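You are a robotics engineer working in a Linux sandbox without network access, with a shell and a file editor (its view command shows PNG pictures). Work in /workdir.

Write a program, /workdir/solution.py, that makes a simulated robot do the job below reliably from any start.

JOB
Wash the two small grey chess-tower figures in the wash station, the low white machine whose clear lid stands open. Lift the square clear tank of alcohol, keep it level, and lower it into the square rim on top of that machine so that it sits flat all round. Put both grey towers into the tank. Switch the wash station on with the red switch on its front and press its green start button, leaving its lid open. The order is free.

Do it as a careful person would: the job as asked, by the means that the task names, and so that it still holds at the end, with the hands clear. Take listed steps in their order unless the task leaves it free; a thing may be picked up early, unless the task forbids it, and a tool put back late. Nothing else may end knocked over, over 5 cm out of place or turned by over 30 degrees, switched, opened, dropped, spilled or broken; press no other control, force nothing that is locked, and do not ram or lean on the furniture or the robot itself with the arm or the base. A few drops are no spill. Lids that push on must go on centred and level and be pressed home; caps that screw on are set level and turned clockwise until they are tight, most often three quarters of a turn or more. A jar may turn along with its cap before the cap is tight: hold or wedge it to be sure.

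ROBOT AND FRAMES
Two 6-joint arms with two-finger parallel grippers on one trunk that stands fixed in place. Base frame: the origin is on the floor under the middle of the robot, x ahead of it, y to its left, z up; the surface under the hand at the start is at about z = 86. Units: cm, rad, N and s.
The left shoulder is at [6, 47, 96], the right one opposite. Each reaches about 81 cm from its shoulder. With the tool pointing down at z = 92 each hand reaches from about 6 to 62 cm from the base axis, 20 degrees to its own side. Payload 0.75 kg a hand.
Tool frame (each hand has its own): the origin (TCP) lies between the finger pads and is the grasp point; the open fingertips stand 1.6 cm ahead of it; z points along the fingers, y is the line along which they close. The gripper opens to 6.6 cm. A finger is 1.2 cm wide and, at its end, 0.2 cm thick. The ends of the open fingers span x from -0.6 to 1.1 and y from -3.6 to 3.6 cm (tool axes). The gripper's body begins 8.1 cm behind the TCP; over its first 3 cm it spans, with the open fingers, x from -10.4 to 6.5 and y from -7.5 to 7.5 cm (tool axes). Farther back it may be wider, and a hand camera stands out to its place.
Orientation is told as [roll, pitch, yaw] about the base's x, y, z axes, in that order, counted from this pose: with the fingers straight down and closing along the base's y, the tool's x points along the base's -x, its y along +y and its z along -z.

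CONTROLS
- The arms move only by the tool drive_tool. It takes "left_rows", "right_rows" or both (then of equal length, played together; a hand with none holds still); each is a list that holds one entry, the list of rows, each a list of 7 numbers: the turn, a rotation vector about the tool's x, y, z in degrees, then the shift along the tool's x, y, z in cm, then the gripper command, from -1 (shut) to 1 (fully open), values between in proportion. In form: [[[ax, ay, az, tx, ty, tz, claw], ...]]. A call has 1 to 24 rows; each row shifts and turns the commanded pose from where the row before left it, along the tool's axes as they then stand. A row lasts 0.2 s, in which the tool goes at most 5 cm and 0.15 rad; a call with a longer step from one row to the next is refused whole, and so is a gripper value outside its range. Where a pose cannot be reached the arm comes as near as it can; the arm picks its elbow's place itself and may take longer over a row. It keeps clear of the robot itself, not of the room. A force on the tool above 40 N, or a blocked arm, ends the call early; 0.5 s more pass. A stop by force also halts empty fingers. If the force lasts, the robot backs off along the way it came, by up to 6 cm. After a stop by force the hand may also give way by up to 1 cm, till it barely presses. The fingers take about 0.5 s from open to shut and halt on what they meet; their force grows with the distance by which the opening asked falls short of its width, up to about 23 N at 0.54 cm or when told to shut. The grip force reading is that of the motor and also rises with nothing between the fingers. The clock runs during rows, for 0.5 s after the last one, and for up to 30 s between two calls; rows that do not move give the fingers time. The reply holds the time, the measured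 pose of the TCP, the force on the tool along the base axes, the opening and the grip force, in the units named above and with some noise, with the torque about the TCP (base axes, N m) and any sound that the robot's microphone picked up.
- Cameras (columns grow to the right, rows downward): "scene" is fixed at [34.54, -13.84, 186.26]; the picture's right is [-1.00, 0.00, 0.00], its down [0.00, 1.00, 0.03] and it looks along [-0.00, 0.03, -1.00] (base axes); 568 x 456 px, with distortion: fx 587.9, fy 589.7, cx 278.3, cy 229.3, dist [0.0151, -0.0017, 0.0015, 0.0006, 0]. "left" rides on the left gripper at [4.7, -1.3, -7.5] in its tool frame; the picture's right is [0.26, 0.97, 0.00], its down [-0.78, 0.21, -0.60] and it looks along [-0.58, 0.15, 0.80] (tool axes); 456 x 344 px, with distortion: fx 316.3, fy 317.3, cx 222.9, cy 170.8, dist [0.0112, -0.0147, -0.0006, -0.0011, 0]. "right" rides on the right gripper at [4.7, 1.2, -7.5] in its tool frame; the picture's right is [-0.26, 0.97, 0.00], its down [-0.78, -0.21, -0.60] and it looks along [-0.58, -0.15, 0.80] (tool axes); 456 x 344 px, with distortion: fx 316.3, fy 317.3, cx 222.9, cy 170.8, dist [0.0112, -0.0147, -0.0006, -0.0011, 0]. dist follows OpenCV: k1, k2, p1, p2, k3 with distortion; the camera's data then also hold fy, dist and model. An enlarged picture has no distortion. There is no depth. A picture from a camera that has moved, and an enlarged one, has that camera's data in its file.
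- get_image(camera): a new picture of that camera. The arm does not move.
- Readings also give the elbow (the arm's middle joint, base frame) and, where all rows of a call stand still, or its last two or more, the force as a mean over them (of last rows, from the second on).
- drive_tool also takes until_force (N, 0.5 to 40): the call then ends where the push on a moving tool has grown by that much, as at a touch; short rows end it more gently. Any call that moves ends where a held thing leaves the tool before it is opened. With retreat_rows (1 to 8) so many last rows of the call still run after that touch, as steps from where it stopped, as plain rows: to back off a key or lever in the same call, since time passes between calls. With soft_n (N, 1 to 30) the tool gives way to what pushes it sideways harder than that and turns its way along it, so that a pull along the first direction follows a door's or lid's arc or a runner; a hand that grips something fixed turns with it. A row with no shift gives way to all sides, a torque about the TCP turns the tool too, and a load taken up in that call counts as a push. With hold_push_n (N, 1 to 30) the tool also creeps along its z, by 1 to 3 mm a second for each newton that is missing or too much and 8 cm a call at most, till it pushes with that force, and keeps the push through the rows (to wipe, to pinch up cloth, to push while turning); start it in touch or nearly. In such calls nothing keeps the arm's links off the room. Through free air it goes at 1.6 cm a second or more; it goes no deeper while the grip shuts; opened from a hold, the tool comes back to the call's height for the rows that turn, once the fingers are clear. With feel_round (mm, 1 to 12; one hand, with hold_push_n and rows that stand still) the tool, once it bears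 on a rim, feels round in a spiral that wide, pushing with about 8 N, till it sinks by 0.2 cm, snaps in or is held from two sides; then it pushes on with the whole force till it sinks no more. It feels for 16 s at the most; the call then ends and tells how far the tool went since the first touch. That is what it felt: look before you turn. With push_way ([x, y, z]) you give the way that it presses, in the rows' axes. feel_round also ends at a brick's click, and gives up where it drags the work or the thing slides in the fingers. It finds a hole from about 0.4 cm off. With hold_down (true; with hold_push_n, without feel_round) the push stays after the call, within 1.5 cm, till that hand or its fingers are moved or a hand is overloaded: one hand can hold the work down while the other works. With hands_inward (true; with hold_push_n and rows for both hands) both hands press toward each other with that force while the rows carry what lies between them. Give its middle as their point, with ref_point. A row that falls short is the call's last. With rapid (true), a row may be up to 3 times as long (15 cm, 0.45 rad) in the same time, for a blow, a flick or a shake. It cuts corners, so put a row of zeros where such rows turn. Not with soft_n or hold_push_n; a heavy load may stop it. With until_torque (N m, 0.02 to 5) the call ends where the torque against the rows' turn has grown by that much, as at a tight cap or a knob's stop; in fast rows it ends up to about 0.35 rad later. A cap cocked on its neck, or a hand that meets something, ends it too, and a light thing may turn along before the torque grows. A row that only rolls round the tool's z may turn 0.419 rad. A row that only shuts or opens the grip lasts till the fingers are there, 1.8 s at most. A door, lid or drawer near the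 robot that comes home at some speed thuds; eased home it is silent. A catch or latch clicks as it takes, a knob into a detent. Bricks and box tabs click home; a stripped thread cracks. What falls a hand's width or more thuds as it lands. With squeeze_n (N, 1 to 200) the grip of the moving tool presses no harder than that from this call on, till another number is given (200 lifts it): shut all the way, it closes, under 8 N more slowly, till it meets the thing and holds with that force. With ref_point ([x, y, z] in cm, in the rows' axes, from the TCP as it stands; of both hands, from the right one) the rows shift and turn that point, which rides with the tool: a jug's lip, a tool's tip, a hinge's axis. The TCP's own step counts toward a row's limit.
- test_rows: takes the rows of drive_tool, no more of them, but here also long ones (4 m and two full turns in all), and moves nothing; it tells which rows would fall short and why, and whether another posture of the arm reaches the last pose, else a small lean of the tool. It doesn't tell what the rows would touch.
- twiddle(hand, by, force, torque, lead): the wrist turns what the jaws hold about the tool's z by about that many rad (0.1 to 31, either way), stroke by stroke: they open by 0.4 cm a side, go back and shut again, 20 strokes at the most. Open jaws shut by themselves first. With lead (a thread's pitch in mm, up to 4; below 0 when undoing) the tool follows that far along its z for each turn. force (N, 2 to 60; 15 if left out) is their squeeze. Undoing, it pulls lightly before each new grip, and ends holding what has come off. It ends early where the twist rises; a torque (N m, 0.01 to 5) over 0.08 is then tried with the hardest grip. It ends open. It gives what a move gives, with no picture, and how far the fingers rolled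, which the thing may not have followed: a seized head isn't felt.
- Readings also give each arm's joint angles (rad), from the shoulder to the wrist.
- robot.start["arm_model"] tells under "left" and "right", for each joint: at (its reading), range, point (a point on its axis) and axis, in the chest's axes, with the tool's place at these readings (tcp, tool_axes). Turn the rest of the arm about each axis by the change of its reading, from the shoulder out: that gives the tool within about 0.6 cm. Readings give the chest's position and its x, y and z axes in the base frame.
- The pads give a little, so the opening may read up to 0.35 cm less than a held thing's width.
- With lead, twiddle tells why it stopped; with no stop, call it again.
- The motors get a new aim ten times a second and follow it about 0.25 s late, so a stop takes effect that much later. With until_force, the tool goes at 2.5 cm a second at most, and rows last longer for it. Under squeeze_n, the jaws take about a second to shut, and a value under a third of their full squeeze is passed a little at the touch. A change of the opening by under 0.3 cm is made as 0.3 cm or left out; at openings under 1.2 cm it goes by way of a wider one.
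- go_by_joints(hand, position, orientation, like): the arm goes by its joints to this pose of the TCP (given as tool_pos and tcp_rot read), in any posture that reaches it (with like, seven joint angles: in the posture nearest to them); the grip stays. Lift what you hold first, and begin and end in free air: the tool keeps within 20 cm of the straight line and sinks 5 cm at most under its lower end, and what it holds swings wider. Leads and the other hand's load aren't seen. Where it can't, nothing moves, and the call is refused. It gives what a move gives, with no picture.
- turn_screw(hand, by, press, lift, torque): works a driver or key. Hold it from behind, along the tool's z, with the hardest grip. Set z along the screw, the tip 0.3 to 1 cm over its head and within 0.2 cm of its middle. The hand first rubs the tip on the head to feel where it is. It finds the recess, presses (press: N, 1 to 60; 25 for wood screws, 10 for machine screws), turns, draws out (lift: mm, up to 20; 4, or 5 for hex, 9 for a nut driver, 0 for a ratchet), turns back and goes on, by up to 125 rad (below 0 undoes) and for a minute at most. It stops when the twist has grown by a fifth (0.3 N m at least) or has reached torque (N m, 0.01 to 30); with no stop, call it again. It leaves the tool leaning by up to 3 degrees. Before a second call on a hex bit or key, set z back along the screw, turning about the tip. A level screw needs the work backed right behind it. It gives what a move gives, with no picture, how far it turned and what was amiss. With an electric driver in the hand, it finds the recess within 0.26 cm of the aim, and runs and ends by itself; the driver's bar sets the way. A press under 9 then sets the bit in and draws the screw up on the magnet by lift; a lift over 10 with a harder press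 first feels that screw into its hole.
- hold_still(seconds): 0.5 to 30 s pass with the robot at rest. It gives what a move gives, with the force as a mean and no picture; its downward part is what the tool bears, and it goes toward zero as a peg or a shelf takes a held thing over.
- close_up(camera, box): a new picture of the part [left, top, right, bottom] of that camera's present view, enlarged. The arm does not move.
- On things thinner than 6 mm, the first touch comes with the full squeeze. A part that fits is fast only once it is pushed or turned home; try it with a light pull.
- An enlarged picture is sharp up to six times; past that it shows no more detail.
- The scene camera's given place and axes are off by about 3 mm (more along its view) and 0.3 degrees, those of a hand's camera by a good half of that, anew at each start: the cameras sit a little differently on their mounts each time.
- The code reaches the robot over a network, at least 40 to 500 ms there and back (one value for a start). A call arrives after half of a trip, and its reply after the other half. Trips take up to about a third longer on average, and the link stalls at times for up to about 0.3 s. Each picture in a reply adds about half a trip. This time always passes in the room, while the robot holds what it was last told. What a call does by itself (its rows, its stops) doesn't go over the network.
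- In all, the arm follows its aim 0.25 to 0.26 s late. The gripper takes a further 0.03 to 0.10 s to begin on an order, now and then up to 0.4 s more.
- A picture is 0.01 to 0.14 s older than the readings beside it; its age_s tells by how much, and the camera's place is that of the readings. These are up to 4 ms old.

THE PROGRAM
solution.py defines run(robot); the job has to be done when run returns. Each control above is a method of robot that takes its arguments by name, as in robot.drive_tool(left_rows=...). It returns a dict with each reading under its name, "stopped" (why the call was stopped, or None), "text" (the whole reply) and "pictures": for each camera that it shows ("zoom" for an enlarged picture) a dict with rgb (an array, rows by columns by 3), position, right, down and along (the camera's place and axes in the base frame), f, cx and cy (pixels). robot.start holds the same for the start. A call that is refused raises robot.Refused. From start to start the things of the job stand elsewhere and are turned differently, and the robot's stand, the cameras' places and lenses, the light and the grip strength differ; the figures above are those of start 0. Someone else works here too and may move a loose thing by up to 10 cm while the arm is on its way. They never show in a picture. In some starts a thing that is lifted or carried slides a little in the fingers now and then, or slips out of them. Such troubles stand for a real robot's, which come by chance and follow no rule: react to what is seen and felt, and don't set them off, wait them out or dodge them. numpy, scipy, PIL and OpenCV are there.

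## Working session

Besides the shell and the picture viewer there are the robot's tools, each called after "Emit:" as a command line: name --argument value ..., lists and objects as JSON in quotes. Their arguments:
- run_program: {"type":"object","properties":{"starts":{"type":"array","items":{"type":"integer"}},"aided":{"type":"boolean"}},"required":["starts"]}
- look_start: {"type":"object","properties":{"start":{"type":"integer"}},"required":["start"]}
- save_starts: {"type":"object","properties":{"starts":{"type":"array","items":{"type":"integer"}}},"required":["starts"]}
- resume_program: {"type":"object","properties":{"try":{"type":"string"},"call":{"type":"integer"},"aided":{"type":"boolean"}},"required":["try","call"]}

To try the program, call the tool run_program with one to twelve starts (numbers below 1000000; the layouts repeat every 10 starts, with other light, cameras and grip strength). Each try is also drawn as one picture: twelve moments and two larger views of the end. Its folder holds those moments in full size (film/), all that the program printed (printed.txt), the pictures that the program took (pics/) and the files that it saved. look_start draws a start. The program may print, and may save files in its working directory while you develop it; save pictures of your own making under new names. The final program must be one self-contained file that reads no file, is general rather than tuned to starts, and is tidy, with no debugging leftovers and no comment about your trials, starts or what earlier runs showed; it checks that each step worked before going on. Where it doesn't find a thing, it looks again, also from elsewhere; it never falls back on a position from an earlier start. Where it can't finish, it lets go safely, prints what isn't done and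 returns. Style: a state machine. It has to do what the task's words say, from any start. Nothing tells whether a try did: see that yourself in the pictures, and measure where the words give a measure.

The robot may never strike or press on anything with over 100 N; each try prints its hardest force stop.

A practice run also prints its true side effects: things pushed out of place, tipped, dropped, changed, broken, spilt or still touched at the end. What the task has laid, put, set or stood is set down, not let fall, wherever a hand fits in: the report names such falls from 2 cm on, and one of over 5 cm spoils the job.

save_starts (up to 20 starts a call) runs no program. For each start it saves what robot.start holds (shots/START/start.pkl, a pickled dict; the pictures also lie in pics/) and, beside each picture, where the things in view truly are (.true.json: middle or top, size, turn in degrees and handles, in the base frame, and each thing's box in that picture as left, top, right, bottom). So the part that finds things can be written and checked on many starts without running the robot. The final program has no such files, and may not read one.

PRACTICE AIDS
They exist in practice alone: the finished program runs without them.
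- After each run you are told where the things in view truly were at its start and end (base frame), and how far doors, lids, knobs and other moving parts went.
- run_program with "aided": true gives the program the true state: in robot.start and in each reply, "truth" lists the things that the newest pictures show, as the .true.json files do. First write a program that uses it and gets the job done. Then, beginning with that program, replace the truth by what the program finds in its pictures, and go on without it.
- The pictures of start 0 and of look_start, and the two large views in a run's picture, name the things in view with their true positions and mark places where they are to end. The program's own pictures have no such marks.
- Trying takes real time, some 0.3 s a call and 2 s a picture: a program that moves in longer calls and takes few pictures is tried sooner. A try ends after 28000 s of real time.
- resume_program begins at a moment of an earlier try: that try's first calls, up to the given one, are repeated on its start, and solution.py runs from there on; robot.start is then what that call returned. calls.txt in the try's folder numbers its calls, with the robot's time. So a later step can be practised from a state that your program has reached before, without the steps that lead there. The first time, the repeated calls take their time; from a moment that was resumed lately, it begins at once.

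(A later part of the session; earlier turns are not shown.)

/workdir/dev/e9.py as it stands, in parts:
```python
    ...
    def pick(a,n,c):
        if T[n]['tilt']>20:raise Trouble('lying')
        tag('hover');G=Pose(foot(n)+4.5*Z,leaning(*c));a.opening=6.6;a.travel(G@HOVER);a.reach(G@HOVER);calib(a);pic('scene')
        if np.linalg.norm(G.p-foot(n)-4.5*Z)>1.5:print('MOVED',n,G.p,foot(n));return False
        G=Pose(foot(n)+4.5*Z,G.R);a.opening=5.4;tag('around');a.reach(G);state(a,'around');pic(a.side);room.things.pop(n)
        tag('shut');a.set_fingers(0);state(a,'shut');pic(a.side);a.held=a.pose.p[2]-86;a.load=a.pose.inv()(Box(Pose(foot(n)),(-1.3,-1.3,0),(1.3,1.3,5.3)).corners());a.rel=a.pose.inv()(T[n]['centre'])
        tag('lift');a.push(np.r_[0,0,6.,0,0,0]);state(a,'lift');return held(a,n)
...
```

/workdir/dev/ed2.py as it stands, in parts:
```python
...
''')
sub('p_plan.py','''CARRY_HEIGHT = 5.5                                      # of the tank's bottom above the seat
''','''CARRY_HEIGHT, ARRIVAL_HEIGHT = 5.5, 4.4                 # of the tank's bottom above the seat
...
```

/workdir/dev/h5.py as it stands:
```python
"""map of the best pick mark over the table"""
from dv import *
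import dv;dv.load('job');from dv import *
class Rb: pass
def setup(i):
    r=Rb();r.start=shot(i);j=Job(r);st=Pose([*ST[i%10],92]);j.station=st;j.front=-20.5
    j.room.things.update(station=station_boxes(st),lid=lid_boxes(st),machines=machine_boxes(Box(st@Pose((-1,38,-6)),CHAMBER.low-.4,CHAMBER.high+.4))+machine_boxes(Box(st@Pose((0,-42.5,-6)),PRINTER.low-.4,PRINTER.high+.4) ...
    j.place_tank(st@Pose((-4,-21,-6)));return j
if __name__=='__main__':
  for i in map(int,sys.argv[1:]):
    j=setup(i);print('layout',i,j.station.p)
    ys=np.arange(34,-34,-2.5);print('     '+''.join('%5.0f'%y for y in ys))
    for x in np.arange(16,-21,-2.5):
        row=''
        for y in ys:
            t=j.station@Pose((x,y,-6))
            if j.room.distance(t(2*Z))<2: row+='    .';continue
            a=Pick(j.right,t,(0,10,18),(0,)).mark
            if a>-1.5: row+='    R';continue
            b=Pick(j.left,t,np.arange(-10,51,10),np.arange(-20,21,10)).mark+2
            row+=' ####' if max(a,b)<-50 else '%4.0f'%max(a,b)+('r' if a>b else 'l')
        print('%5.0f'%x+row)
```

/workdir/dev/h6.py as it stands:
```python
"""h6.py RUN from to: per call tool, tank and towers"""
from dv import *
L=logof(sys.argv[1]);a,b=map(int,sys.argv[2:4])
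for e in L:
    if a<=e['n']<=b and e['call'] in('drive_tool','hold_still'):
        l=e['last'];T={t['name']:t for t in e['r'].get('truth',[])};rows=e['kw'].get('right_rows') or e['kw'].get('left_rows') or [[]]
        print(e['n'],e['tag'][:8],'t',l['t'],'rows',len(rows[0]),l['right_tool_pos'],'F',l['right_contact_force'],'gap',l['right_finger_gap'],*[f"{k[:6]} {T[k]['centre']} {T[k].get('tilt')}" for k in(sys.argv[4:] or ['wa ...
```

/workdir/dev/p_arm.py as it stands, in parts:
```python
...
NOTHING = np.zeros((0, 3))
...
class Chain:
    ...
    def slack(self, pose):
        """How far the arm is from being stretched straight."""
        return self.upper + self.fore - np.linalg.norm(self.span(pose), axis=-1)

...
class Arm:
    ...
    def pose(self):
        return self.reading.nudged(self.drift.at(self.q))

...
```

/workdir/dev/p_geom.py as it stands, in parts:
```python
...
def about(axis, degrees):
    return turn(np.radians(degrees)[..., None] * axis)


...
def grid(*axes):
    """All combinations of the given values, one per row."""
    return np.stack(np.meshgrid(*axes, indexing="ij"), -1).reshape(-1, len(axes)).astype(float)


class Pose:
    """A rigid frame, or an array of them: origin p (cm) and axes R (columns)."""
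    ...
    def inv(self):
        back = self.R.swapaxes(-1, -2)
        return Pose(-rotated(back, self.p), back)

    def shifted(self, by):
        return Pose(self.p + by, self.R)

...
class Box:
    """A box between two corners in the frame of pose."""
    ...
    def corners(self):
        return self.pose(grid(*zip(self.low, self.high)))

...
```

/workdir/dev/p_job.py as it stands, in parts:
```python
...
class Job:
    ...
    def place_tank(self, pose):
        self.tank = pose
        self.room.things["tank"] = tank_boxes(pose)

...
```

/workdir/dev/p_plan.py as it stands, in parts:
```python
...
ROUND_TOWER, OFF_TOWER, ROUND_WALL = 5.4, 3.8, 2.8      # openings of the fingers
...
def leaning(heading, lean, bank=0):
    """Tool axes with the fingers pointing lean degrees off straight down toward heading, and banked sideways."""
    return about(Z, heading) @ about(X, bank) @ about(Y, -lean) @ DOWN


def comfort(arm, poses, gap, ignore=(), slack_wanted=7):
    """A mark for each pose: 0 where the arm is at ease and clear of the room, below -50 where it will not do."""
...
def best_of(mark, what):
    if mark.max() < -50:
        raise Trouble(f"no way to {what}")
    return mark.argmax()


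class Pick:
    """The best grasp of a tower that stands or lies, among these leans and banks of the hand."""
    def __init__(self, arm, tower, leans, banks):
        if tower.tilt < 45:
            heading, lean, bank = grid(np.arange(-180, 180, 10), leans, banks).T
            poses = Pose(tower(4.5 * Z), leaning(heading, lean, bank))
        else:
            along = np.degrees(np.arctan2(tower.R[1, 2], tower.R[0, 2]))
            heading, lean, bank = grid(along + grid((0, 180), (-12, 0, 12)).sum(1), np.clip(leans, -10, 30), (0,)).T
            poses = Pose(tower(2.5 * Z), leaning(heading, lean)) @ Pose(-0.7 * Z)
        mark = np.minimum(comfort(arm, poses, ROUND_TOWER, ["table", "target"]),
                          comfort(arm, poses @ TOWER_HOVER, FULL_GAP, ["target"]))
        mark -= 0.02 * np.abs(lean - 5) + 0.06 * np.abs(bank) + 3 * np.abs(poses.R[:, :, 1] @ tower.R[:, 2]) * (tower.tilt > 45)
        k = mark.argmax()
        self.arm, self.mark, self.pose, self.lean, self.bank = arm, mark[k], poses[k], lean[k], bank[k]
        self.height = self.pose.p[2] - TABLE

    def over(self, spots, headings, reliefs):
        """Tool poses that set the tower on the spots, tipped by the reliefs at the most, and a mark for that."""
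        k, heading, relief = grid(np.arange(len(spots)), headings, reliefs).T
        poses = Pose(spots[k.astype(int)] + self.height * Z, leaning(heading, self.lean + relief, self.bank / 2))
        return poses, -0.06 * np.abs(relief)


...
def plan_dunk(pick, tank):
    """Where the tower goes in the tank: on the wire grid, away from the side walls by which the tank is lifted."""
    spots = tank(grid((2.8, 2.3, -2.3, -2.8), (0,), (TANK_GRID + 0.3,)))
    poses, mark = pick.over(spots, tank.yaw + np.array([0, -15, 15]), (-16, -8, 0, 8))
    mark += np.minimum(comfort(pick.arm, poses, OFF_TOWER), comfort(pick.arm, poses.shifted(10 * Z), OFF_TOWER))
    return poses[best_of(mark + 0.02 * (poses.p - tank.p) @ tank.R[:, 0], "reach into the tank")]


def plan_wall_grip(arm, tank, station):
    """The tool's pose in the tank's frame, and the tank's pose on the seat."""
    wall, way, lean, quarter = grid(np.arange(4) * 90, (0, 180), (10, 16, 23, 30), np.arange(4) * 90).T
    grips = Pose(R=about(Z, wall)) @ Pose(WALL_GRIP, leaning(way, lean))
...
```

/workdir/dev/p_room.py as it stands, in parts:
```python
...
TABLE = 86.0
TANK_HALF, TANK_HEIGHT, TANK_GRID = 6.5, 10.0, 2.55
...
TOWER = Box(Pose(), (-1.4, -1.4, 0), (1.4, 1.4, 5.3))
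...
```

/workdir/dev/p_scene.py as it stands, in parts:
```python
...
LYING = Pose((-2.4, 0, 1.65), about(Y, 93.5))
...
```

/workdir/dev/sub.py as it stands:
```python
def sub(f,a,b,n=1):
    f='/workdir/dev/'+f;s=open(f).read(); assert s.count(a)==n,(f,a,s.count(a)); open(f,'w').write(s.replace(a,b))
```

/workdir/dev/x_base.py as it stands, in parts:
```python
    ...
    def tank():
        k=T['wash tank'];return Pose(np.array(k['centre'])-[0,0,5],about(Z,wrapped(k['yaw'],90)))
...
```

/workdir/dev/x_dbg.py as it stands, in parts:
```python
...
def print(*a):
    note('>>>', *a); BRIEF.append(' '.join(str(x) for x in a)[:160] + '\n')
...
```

```bash
cd /workdir/dev
python - <<'E'
from sub import sub
sub('p_plan.py','''np.clip(leans, -10, 30), (0,)).T
            poses = Pose(tower(2.5 * Z), leaning(heading, lean)) @ Pose(-0.7 * Z)''','''np.clip(leans, -10, 30), (0, -15, 15)).T
            poses = Pose(tower(2.5 * Z), leaning(heading, lean, bank)) @ Pose(-0.7 * Z)''')
sub('p_plan.py','''    spots = tank(grid((2.8, 2.3, -2.3, -2.8), (0,), (TANK_GRID + 0.3,)))
    poses, mark = pick.over(spots, tank.yaw + np.array([0, -15, 15]), (-16, -8, 0, 8))
    mark += np.minimum(comfort(pick.arm, poses, OFF_TOWER), comfort(pick.arm, poses.shifted(10 * Z), OFF_TOWER))
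    return poses[best_of(mark + 0.02 * (poses.p - tank.p) @ tank.R[:, 0], "reach into the tank")]
''','''    spots = tank(grid((2.8, 2.3, -2.3, -2.8), (0,), (TANK_GRID + 0.3,)))
    poses, mark = pick.over(spots, tank.yaw + np.array([0, -15, 15]), (-16, -8, 0, 8))
    if tank.p[2] > TABLE + 3:
        spots = tank(grid((2.8, 0, -2.8), (2.8, 0, -2.8), TANK_GRID + np.array([0.3, 1.5])))
        poses, mark = pick.over(spots, np.arange(0, 91, 15), (-8, 0, 8))
    mark += np.minimum(comfort(pick.arm, poses, OFF_TOWER), comfort(pick.arm, poses.shifted(10 * Z), OFF_TOWER))
    print('mark',mark.max())
    return poses[best_of(mark + 0.02 * (poses.p - tank.p) @ tank.R[:, 0], "reach into the tank")]
''')
E
cat > h7.py <<'E'
from h5 import *
for i in(0,3,6):
    j=setup(i);seat=j.station@Pose(R=about(Z,90));j.place_tank(seat);j.room.things['washing']=[Box(seat@Pose((2.5,0,2.55)),TOWER.low,TOWER.high)]
    for name,t in(('stand',j.station@Pose((-1,-16,-6))),('lie0',j.station@Pose((-1,-13,-6))@LYING),('lie90',j.station@Pose((-1,-15,-6),about(Z,90))@LYING)):
        for leans in((18,),(30,),(40,)):
            p=Pick(j.right,t,leans,(0,));j.right.load=p.pose.inv()(t(TOWER.corners()))
            try:d=plan_dunk(p,seat);print(i,name,leans,'pick %.1f'%p.mark,'bank',p.bank,d.p-seat.p,'slack',j.right.chain.slack(d.shifted(10*Z)).round(1))
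            except Trouble as e:print(i,name,leans,'pick %.1f'%p.mark,e)
            j.right.load=NOTHING
E
python h7.py | paste - - | cut -c1-130
```

```text
mark -9.01486630602172	0 stand (18,) pick -0.3 bank 0.0 [-2.8  -2.8   8.55] slack 3.4
mark -8.166672737368517	0 stand (30,) pick -0.6 bank 0.0 [-2.8   0.    8.55] slack 2.9
mark -7.433768721503162	0 stand (40,) pick -5.2 bank 0.0 [ 0.   -2.8   8.55] slack 3.5
mark -9.544247228935118	0 lie0 (18,) pick -122.6 bank -15.0 [-2.8  -2.8   6.19] slack 4.3
mark -9.447555138271973	0 lie0 (30,) pick -123.0 bank 15.0 [-2.8  -2.8   6.13] slack 5.0
mark -9.447555138271973	0 lie0 (40,) pick -123.0 bank 15.0 [-2.8  -2.8   6.13] slack 5.0
mark -9.544247228935118	0 lie90 (18,) pick -3.2 bank -15.0 [-2.8  -2.8   6.19] slack 4.3
mark -8.70596541599276	0 lie90 (30,) pick -116.4 bank -15.0 [ 0.   -2.8   6.13] slack 4.6
mark -8.70596541599276	0 lie90 (40,) pick -116.4 bank -15.0 [ 0.   -2.8   6.13] slack 4.6
mark -8.983754790086579	3 stand (18,) pick -0.5 bank 0.0 [-2.8  -2.8   8.55] slack 3.4
mark -6.1880561495757895	3 stand (30,) pick -0.6 bank 0.0 [ 0.   -2.8   8.55] slack 2.7
mark -5.988063094183025	3 stand (40,) pick -3.9 bank 0.0 [ 0.   -2.8   8.55] slack 3.2
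mark -9.056392586320133	3 lie0 (18,) pick -122.7 bank 15.0 [-2.8  -2.8   6.19] slack 2.6
mark -8.923512007479681	3 lie0 (30,) pick -113.8 bank 15.0 [ 0.   -2.8   4.93] slack 3.0
mark -8.923512007479681	3 lie0 (40,) pick -113.8 bank 15.0 [ 0.   -2.8   4.93] slack 3.0
mark -9.196789602042383	3 lie90 (18,) pick -5.0 bank -15.0 [-2.8  -2.8   6.19] slack 2.7
mark -8.741486410941537	3 lie90 (30,) pick -121.7 bank -15.0 [ 2.8  -2.8   6.13] slack 3.3
mark -8.741486410941537	3 lie90 (40,) pick -121.7 bank -15.0 [ 2.8  -2.8   6.13] slack 3.3
mark -8.970659356768387	6 stand (18,) pick -0.3 bank 0.0 [-2.8  -2.8   8.55] slack 2.7
mark -8.502494104641555	6 stand (30,) pick -0.6 bank 0.0 [ 0.   -2.8   8.55] slack 4.9
mark -8.005916989190425	6 stand (40,) pick -4.2 bank 0.0 [ 0.   -2.8   8.55] slack 5.6
mark -9.614500830919093	6 lie0 (18,) pick -122.7 bank 15.0 [-2.8   0.    4.99] slack 3.0
mark -9.416541077578461	6 lie0 (30,) pick -121.6 bank 15.0 [-2.8  -2.8   6.13] slack 3.4
mark -9.416541077578461	6 lie0 (40,) pick -121.6 bank 15.0 [-2.8  -2.8   6.13] slack 3.4
mark -110.34230967936439	6 lie90 (18,) pick -2.3 no way to reach into the tank
mark -8.79084626083069	6 lie90 (30,) pick -112.4 bank -15.0 [ 0.   -2.8   6.13] slack 3.4
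mark -8.79084626083069	6 lie90 (40,) pick -112.4 bank -15.0 [ 0.   -2.8   6.13] slack 3.4
```

```bash
cd /workdir/dev; ls; wc -l p_*.py
```

```text
a1.py
a2.py
a3.py
a4.py
a5.py
a6.py
b1.py
b2.py
b3.py
b4.py
b4b.py
b5.py
build.py
c1.py
c10.py
c11.py
c12.py
c13.py
c14.py
c15.py
c16.py
c2.py
c3.py
c4.py
c5.py
c6.py
c7.py
c8.py
c9.py
d1.py
d2.py
d3.py
d4.py
d5.py
d6.py
d7.py
dv.py
e1.py
e2.py
e3.py
e4.py
e5.py
e6.py
e7.py
e8.py
e9.py
ed1.py
ed2.py
f1.py
f2.py
f3.py
f4.py
f5.py
fits.pkl
fs.py
g1.py
g2.py
h1.py
h2.py
h3.py
h4.py
h5.py
h6.py
h7.py
kin0.py
lib0.py
m.png
m1.png
mkfault.py
mkrim.py
mont.py
nts.py
old
p_arm.py
p_edge.py
p_geom.py
p_head.py
p_job.py
p_panel.py
p_plan.py
p_room.py
p_scene.py
p_station.py
p_tank.py
pf.pkl
rim.pkl
rp.py
scenes0.png
scenes1.png
scenes2.png
scenes3.png
sub.py
tankset.pkl
v0.py
x_arm.py
x_base.py
x_dbg.py
x_fault.py
x_log.py
  291 p_arm.py
  156 p_edge.py
  168 p_geom.py
    8 p_head.py
  528 p_job.py
   68 p_panel.py
  103 p_plan.py
   53 p_room.py
  204 p_scene.py
   63 p_station.py
   70 p_tank.py
 1712 total
```

```bash
cd /workdir/dev; cat p_job.py
```

```text
# ---------------------------------------------------------------- the job

ATTEMPTS = 6
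SEATING = "the tank does not sit in the rim"
PARKED = {"left": Pose((20, 36, 112), leaning(-35, 10)), "right": Pose((20, -36, 112), leaning(35, 10))}
LOOKOUTS = {"left": ((22, 15, 125), (45, 5, 86)), "right": ((22, -15, 125), (45, -18, 86))}
STATION_LOOKS = {"left": ((-25, 24, 20), (0, 0, 4), (200, 210)), "right": ((-20, -14, 21), (-2, 0, 0), (225, 170))}
AT_PANEL = leaning(0, 40)
PANEL_HOVER = Pose((1, 0, -7))


def round_about(point, half):
    return Box(Pose(point), [-half] * 3, [half] * 3).corners()


class Job:
    """The state machine. A state is a method that returns the next state; Trouble leads to recover."""

    def __init__(self, robot):
        self.robot, self.room = robot, Room()
        self.arms = self.left, self.right = [Arm(robot, side, self.room) for side in ("left", "right")]
        self.overview = View(robot.start["pictures"]["scene"])
        self.parts = {"the wash station is not found": self.orient,
                      "the towers are not both in the tank": self.survey_towers,
                      SEATING: self.survey_tank,
                      "the station is not switched on": self.switch_on,
                      "the start button is not pressed": self.press_start}
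        self.part, self.done, self.failures = None, set(), Counter()
        self.station = self.front = self.tank = self.tower = None
        self.towers = []
        self.pick, self.relayed, self.dunked, self.lost = None, False, 0, 0
        self.home = self.seat = self.grip = self.hold = self.droop = self.rest_gap = None

    def run(self):
        state = self.choose
        while state:
            try:
                state = state()
            except (Trouble, self.robot.Refused) as trouble:
                print(f"{state.__name__}: {trouble}")
                self.failures[self.part] += 1
                state = self.finish if state == self.recover else self.recover

    # -------- states that steer

    def choose(self):
        for self.part, state in self.parts.items():
            if self.part not in self.done:
                if self.failures[self.part] < ATTEMPTS:
                    return state
                if state in (self.orient, self.switch_on):
                    break
        return self.finish

    def succeed(self):
        self.done.add(self.part)
        return self.choose

    def recover(self):
        """Puts back what a hand holds and clears the hands."""
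        if self.pick:
            self.set_tower_down(self.pick.pose, 4, ROUND_TOWER)
        if self.hold:
            self.put_tank_back()
        self.park()
        return self.choose

    def finish(self):
        for arm in self.arms:
            try:
                if len(arm.load):
                    down = -Z * self.room.height_above(arm.pose(arm.load))
                    if self.hold:
                        place = Pose(self.carried().p + down, about(Z, self.carried().yaw))
                        self.rest_tank(place)
                        self.let_tank_go(place)
                    else:
                        arm.push(down, 0.5)
                        self.let_go(arm, OFF_TOWER, 8 * Z)
                self.park(arm)
            except (Trouble, self.robot.Refused) as trouble:
                print(f"finish: {trouble}")
        undone = [part for part in self.parts if part not in self.done]
        print("Not done: " + "; ".join(undone) + "." if undone else "The job is done.")

    # -------- looking

    def park(self, *arms):
        for arm in arms or self.arms:
            if arm.miss(PARKED[arm.side]) > 5:
                if arm.clearance(arm.q) < 1.5:
                    arm.back_off(6)
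                arm.opening = FULL_GAP
                arm.travel(PARKED[arm.side])

    def overhead(self, points=None):
        view = photo(self.robot, "scene", None if points is None else self.overview.box_round(points))
        for arm in self.arms:
            arm.hide(view)
        if points is None:
            self.overview = view
        return view

    def lookouts(self):
        """Ways to picture the table: twice from above, then from each hand."""
        self.park()
        yield from [self.overhead] * 2
        for arm in self.arms:
            arm.travel(arm.looking(*np.array(LOOKOUTS[arm.side], float)))
            yield arm.look
            self.park(arm)

    def find(self, finder, what):
        for look in self.lookouts():
            if finder(look):
                return self.park()
        raise Trouble(f"{what} not in sight")

    def find_station(self, view):
        for guess in [self.station, None] if self.station else [None]:
            guess = guess or spot_station(view)
            fit = fit_station(view, guess, spread_of(1, 0.01, 0.01, 4), guess.p, view.scale_at(guess.p) / 20)
            if fit.share > 0.6 and fit.visible.sum() > 50:
                self.station = fit.pose
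                self.room.things.update(station=station_boxes(fit.pose), lid=lid_boxes(fit.pose))
                return True
        return False

    def find_furniture(self, look):
        view = look()
        if not self.find_station(view):
            return False
        self.front = table_front(view, self.station)
        self.room.things["machines"] = [box for body in find_machines(view, self.station, self.front)
                                        for box in machine_boxes(body)]
        return True

    def find_tank(self, look, view=None):
        """The tank on the table, and the towers in it."""
        view = view or look()
        self.find_station(view)
        self.room.hide(view, "station", "machines")
        guess = spot_tank(view, self.station, self.front)
        if guess is None:
            return False
        close = look(round_about(guess(5 * Z), 9))
        fit = fit_tank(close, guess, spread_of(1, 0.01, 0.01, 6), guess.p)
        if fit.share < 0.62 or fit.visible.sum() < 50:
            return False
        self.place_tank(Pose(fit.pose.p, about(Z, wrapped(fit.pose.yaw, 90))))
        inside = towers_in_tank(close, self.tank)[:self.dunked + self.lost]
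        self.room.things["washing"] = [Box(Pose(foot), TOWER.low, TOWER.high) for foot in inside]
        return True

    def place_tank(self, pose):
        self.tank = pose
        self.room.things["tank"] = tank_boxes(pose)

    def find_towers(self, look):
        """Tells whether both towers are accounted for, on the table or in the tank."""
        view = look()
        if not self.find_tank(look, view):
            return False
        missing = 2 - max(len(self.room.things["washing"]), self.dunked)
        view.hide(self.tank(TANK.corners()))
        self.room.things.update(target=[], towers=[])
        fits = []
        for spot in spot_towers(view, self.station, self.front):
            if self.room.distance(spot) > 0:
                close = look(round_about(spot, 4.5))
                self.room.hide(close, "station", "machines", "tank")
                fits.append(tower_at(close, spot))
        self.towers = []
        for fit in sorted(filter(None, fits), key=lambda fit: -fit.hit.sum()):
            apart = all(np.linalg.norm(fit.pose(2.5 * Z) - other(2.5 * Z)) > 2 for other in self.towers)
            if apart and (len(self.towers) < missing or fit.hit.sum() > 55):
                self.towers.append(fit.pose)
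        self.room.things["towers"] = [Box(tower, TOWER.low, TOWER.high) for tower in self.towers]
        return len(self.towers) > 0 or missing == 0

    def station_look(self, arm, shift=0 * Z):
        eye, target, pixel = STATION_LOOKS[arm.side]
        return arm.looking(self.station(eye + shift), self.station(target), pixel)

    def calibrate(self, arm):
        """Learns the arm's drift from a look at the station."""
        for shift in (0 * Z, 2 * Z - 2 * X):
            arm.travel(self.station_look(arm, shift))
            fit = fit_station(arm.look(), self.station, spread_of(0.8, 0.8, 3.5, 3.5), arm.pose.p)
            if fit.share > 0.8 and fit.visible.sum() > 80:
                return arm.learn(self.station, fit)
        raise Trouble(f"the {arm.side} camera does not make out the station")

    def hover_over_tower(self, arm, hover):
        """Brings the tool to hover, in the tower's frame, and takes the tower's pose as the hand sees it there."""
        surveyed = self.tower
        arm.travel(self.tower @ hover)
        for _ in range(3):
            arm.reach(self.tower @ hover, 0.4)
            seen = sight_tower(arm.look(), self.tower)
            if seen is None or np.linalg.norm(seen.p - surveyed.p) > 1.6 + 0.4 * self.failures[self.part]:
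                raise Trouble("the tower is not where it was")
            moved, self.tower = np.linalg.norm(seen.p - self.tower.p), seen
            if moved < 0.8:
                return
        raise Trouble("the tower does not stay in place")

    def hover_over_tank(self, hover):
        self.right.travel(hover)
        self.right.reach(hover, 0.3)
        self.check_tank()

    def check_tank(self):
        if changed_area(self.overview, self.overhead(), self.tank) > 12:
            raise Trouble("the tank is not where it was")

    # -------- finding the way about

    def orient(self):
        self.find(self.find_furniture, "the wash station is")
        self.find(self.find_towers, "the tank or the towers are")
        for arm in self.arms:
            self.calibrate(arm)
            self.park(arm)
        return self.succeed()

    # -------- the towers

    def survey_towers(self):
        self.find(self.find_towers, "the tank or a tower is")
        if not self.towers:
            return self.succeed()
        self.towers.sort(key=lambda tower: np.linalg.norm(tower.p - self.right.chain.shoulder))
        self.tower = self.towers.pop(self.failures[self.part] // 2 % len(self.towers))
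        self.room.things["target"] = [Box(self.tower, TOWER.low, TOWER.high)]
        self.room.things["towers"] = [Box(tower, TOWER.low, TOWER.high) for tower in self.towers]
        return self.fetch_tower

    def fetch_tower(self):
        pick = Pick(self.right, self.tower, (0, 10, 18), (0,))
        if pick.mark < (-8 if self.relayed else -1.5):
            other = Pick(self.left, self.tower, np.arange(-10, 61, 10), np.arange(-20, 21, 10))
            pick = (pick, other)[best_of(np.array([pick.mark, other.mark + 2]), "take the tower")]
        arm, grasp = pick.arm, self.tower.inv() @ pick.pose
        self.hover_over_tower(arm, grasp @ TOWER_HOVER)
        pick.pose = self.tower @ grasp
        arm.opening = ROUND_TOWER
        if not arm.reach(pick.pose):
            raise Trouble("the fingers do not get round the tower")
        arm.set_fingers(0)
        self.pick, arm.load = pick, arm.pose.inv()(self.tower(TOWER.corners()))
        self.room.things["target"] = []
        self.check_tower()
        arm.push(6 * Z)
        self.check_tower()
        return self.dunk_tower if arm is self.right else self.relay_tower

    def holds_tower(self):
        return 1.4 < self.pick.arm.gap < 3.4

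    def check_tower(self):
        if not self.holds_tower():
            raise Trouble("the tower is not in the fingers")

    def set_tower_down(self, pose, height, opening):
        """Tells whether the tower was still in the fingers when it stood."""
        arm = self.pick.arm
        if self.holds_tower() and arm.miss(pose) > height + 1.5:
            arm.travel(pose.shifted(height * Z))
        if self.holds_tower():
            arm.reach(pose.shifted(height * Z), 0.4)
            arm.reach(pose, 0.25, step=0.7)
        held = self.holds_tower()
        self.lost += not held
        self.pick = None
        self.let_go(arm, opening, max(height, 6) * Z)
        return held

    def let_go(self, arm, opening, way_out):
        arm.set_fingers(opening)
        arm.load = NOTHING
        arm.push(way_out)

    def relay_tower(self):
        """The left hand stands the tower where the right one can take it."""
        self.failures[self.part] += self.relayed
        self.relayed = True
        self.set_tower_down(plan_relay(self.pick, self.right, self.station, self.front), 4, ROUND_TOWER)
        return self.survey_towers

    def dunk_tower(self):
        dunk = plan_dunk(self.pick, self.tank)
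        self.hover_over_tank(dunk.shifted(10 * Z))
        if not self.set_tower_down(dunk, 10, OFF_TOWER):
            raise Trouble("the tower left the fingers early")
        self.dunked, self.relayed = self.dunked + 1, False
        return self.survey_towers

    # -------- the tank

    def survey_tank(self):
        if self.tank is self.seat:
            return self.regrip_tank
        self.find(self.find_tank, "the tank is")
        self.home = self.tank
        self.left.travel(self.station_look(self.left))
        return self.grip_tank

    def grip_tank(self):
        self.grip, self.seat = plan_wall_grip(self.right, self.tank, self.station)
        self.right.opening = FULL_GAP
        self.hover_over_tank(self.tank @ self.grip @ TANK_HOVER)
        self.pinch_wall(self.tank)
        self.check_tank()
        return self.lift_tank

    def regrip_tank(self):
        """Takes the tank again where it stands askew on the rim."""
        self.park(self.right)
        self.left.travel(self.station_look(self.left))
        tank = self.watch_tank(self.seat, spread_of(0.6, 0.6, 3, 2))
        self.right.travel(tank @ self.grip @ TANK_HOVER)
        self.right.reach(tank @ self.grip @ TANK_HOVER, 0.3)
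        self.pinch_wall(tank)
        return self.seat_tank if self.lift_off_rim() else self.release_tank

    def pinch_wall(self, tank):
        arm = self.right
        arm.opening = ROUND_WALL
        if not arm.reach(tank @ self.grip):
            raise Trouble("the fingers do not get round the tank's wall")
        arm.set_fingers(0)
        if not 0.12 < arm.gap < 0.45:
            self.let_go(arm, ROUND_WALL, -8 * arm.pose.R[:, 2])
            raise Trouble("the tank's wall is not between the fingers")
        held = arm.pose.inv() @ tank
        self.droop = Pose(R=about(X, DROOP * np.sign(held.p[1])))
        self.set_hold(self.droop @ held)
        self.rest_gap = arm.gap
        self.room.things.update(tank=[], washing=[])

    def set_hold(self, hold):
        self.hold, self.right.load = hold, hold(TANK.corners())

    def carried(self):
        return self.right.pose @ self.hold

    def move_tank(self, pose, within, tries, step):
        self.right.reach(pose @ self.hold.inv(), within, tries, step=step, degrees=1.0)

    def raise_tank(self, place, height, tries=1, step=0.3):
        self.move_tank(place.shifted(height * Z), 0.5, tries, step)
        if not 0.12 < self.right.gap < self.rest_gap + 0.17:
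            raise Trouble("the tank slid in the fingers")

    def lift_tank(self):
        top = BODY_HEIGHT + CARRY_HEIGHT
        self.raise_tank(self.home, 4)
        self.raise_tank(self.home, (4 + top) / 2, 1, 0.6)
        self.raise_tank(self.home, top, 3, 0.6)
        return self.carry_tank

    def carry(self, end):
        """Where the arm stops on its own strain, it sinks a little, and goes on lower."""
        arm = self.right
        for sunk in (0, 1.0, 1.6):
            way = plan_carry(self.room, self.carried(), end.shifted(-sunk * Z)) @ self.hold.inv()
            way = way.nudged(-arm.drift.at(arm.posture(way)))
            arrived = arm.drive(list(way[1:].nudged(arm.aim.minus(way[0]))))
            if arm.gap < 0.12:
                raise Trouble("the tank left the fingers")
            if arrived:
                return
        raise Trouble("the tank did not get to its place")

    def beyond_seat(self, height):
        """The tank a little beyond the seat, with the corner that is nearest to the arm dipped."""
        axes = self.station.R
        return self.seat.nudged(np.r_[axes @ (BEYOND, BEYOND, height), axes @ np.radians([DIP, -DIP, 0])])

    def carry_tank(self):
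        self.carry(self.beyond_seat(ARRIVAL_HEIGHT).shifted(self.station.R @ (-1, -1, 0)))
        return self.seat_tank

    def watch_tank(self, guess, spread):
        """The tank's pose over the rim, as the left hand's camera sees it."""
        for widen in (1, 2):
            view = self.left.look(self.station(grid((-9.5, 9.5), (-9.5, 9.5), (0, guess.p[2] - self.station.p[2] + 9))))
            seen = sight_tank_over_rim(view, self.station, guess, widen * spread, self.right)
            if seen:
                return seen
        raise Trouble("the tank is not seen over the rim")

    def measure_hold(self, spread):
        """A tilt toward the camera hardly shows, so that part of the sighting is mostly left out."""
        seen = self.watch_tank(self.carried(), spread)
        across = unit(np.cross(Z, seen.p - self.left.pose.p))
        unsure = across * (across @ seen.minus(self.carried())[3:])
        self.set_hold(self.right.pose.inv() @ seen.nudged(np.r_[0, 0, 0, -0.75 * unsure], seen(5 * Z)))

    def seated(self):
        """Tells whether all corners of the tank's bottom are down inside the rim."""
        off = self.seat.inv() @ self.watch_tank(self.seat, spread_of(0.4, 0.5, 2, 1.5))
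        return np.abs(off.p[:2]).max() < 0.55 and off(square(TANK_HALF, 0, 1))[:, 2].max() < 0.75

    def seat_tank(self):
        """Dips one corner into the rim, draws it into the rim's corner, and lets the tank down."""
        for _ in range(3):
            self.measure_hold(spread_of(0.5, 1.0, 2, 2))
            self.move_tank(self.beyond_seat(2.7), 0.3, 3, 0.4)
            self.measure_hold(spread_of(0.3, 0.3, 1, 1))
            self.move_tank(self.beyond_seat(2.7), 0.25, 2, 0.3)
            self.move_tank(self.beyond_seat(0.8), 0.3, 1, 0.2)
            self.right.push(self.station.R @ (-1, -1, 0) * (BEYOND + 0.3), 0.15)
            self.rest_tank(self.seat)
            if self.seated() or not self.lift_off_rim():
                return self.release_tank
        raise Trouble("the tank does not go into the rim")

    def lift_off_rim(self):
        """Straight up. Tells whether the tank came free."""
        self.raise_tank(Pose([*self.carried().p[:2], self.seat.p[2]], self.seat.R), ARRIVAL_HEIGHT, 3)
        return self.carried().p[2] > self.seat.p[2] + 2.5

    def rest_tank(self, place):
        """Lowers the command to where the hand stands when the place bears the tank."""
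        arm = self.right
        rest = (place @ self.hold.inv() @ self.droop).nudged(-arm.drift.at(arm.q))
        arm.push(rest.minus(arm.aim) * [0, 0, 1, 1, 1, 1], 0.25, 1.0)

    def let_tank_go(self, place):
        self.hold = None
        self.let_go(self.right, ROUND_WALL, -8 * self.right.pose.R[:, 2])
        self.place_tank(place)

    def put_tank_back(self):
        if self.right.gap > 0.12:
            if np.linalg.norm((self.carried().p - self.home.p)[:2]) > 3:
                self.move_tank(self.carried().shifted(max(self.seat.p[2] + 3.5 - self.carried().p[2], 0) * Z), 0.5, 2, 0.4)
                self.carry(self.home.shifted((BODY_HEIGHT + CARRY_HEIGHT) * Z))
            self.move_tank(self.home.shifted(2 * Z), 0.4, 2, 0.5)
            self.rest_tank(self.home.shifted(0.7 * Z))
        self.let_tank_go(self.home)

    def release_tank(self):
        self.let_tank_go(self.seat)
        self.park(self.right)
        if not self.seated():
            raise Trouble("the tank sits on the rim's edge")
        self.park()
        return self.succeed()

    # -------- the controls

    def sight_panel(self, spread):
        view = self.right.look()
        fit = fit_panel(view, self.station, spread, self.right.pose.p)
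        if fit.share < 0.55 or fit.visible.sum() < 35:
            raise Trouble("the front panel is not made out")
        return view, fit

    def read_panel(self):
        """How far the switch is slid, and what the display says."""
        self.right.opening = FULL_GAP
        self.right.travel(self.right.looking(self.station((-32, 0, 10)), self.station((-PANEL_FRONT, 0, -2.9)), (210, 68)))
        view, fit = self.sight_panel(spread_of(1.0, 1.0, 3, 3))
        self.right.learn(self.station, fit)
        return switch_slid(view, fit.pose), message(view, fit.pose)

    def face(self, place):
        """Brings the TCP near this place of the station, and returns the station's pose as seen from there."""
        hover = self.station @ Pose(place, AT_PANEL) @ PANEL_HOVER
        self.right.travel(hover)
        self.right.reach(hover, 0.4)
        return self.sight_panel(spread_of(0.35, 0.35, 0.8, 0.8))[1].pose

    def switch_on(self):
        """Slides the switch with the inner face of an open finger."""
        arm = self.right
        self.park(self.left)
        slid, text = self.read_panel()
        if not text:
            place = SWITCH_OFF + (-1.1, 2.35 - FULL_GAP / 2, 0.9)
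            panel = self.face(place)
            stroke = [panel @ Pose(place - y * Y, AT_PANEL) for y in np.linspace(0, 3.6 + 0.3 * self.failures[self.part], 7)]
            if not (arm.reach(stroke[0]) and arm.reach(stroke[2])):
                raise Trouble("the finger does not get beside the switch")
            for pose in stroke[3:] + stroke[4:5]:
                arm.reach(pose, 0.1, 1, step=0.2)
            arm.back_off(7)
            slid, text = self.read_panel()
        if not text or (slid or 0) < SWITCH_TRAVEL - 0.5:
            raise Trouble("the switch is not at ON")
        return self.succeed()

    def press_start(self):
        """Presses the button with the shut fingertips until it clicks."""
        arm = self.right
        place = BUTTON_FACE + (-2.6, 0, 0.85)
        arm.opening = FULL_GAP
        panel = self.face(place)
        start = panel @ Pose(place, AT_PANEL)
        arm.set_fingers(0)
        if not arm.reach(start):
            raise Trouble("the fingers do not get before the button")
        clicked = False
        for _ in range(16):
            moving = arm.push(0.3 * panel.R[:, 0], 0.15)
            clicked = "click" in arm.heard
            if clicked and moving:
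                arm.push(0.15 * panel.R[:, 0], 0.15)
            if clicked or not moving or panel.inv()(arm.pose.p)[0] > place[0] + 2.6:
                break
        arm.reach(start, 0.5, 1)
        arm.back_off(7)
        _, text = self.read_panel()
        if text == "NO TANK" and SEATING in self.done:
            self.done.remove(SEATING)
            raise Trouble("the station does not feel the tank")
        if not clicked and text in ("", "READY"):
            raise Trouble("the button gave no answer")
        return self.succeed()


def run(robot):
    Job(robot).run()
```

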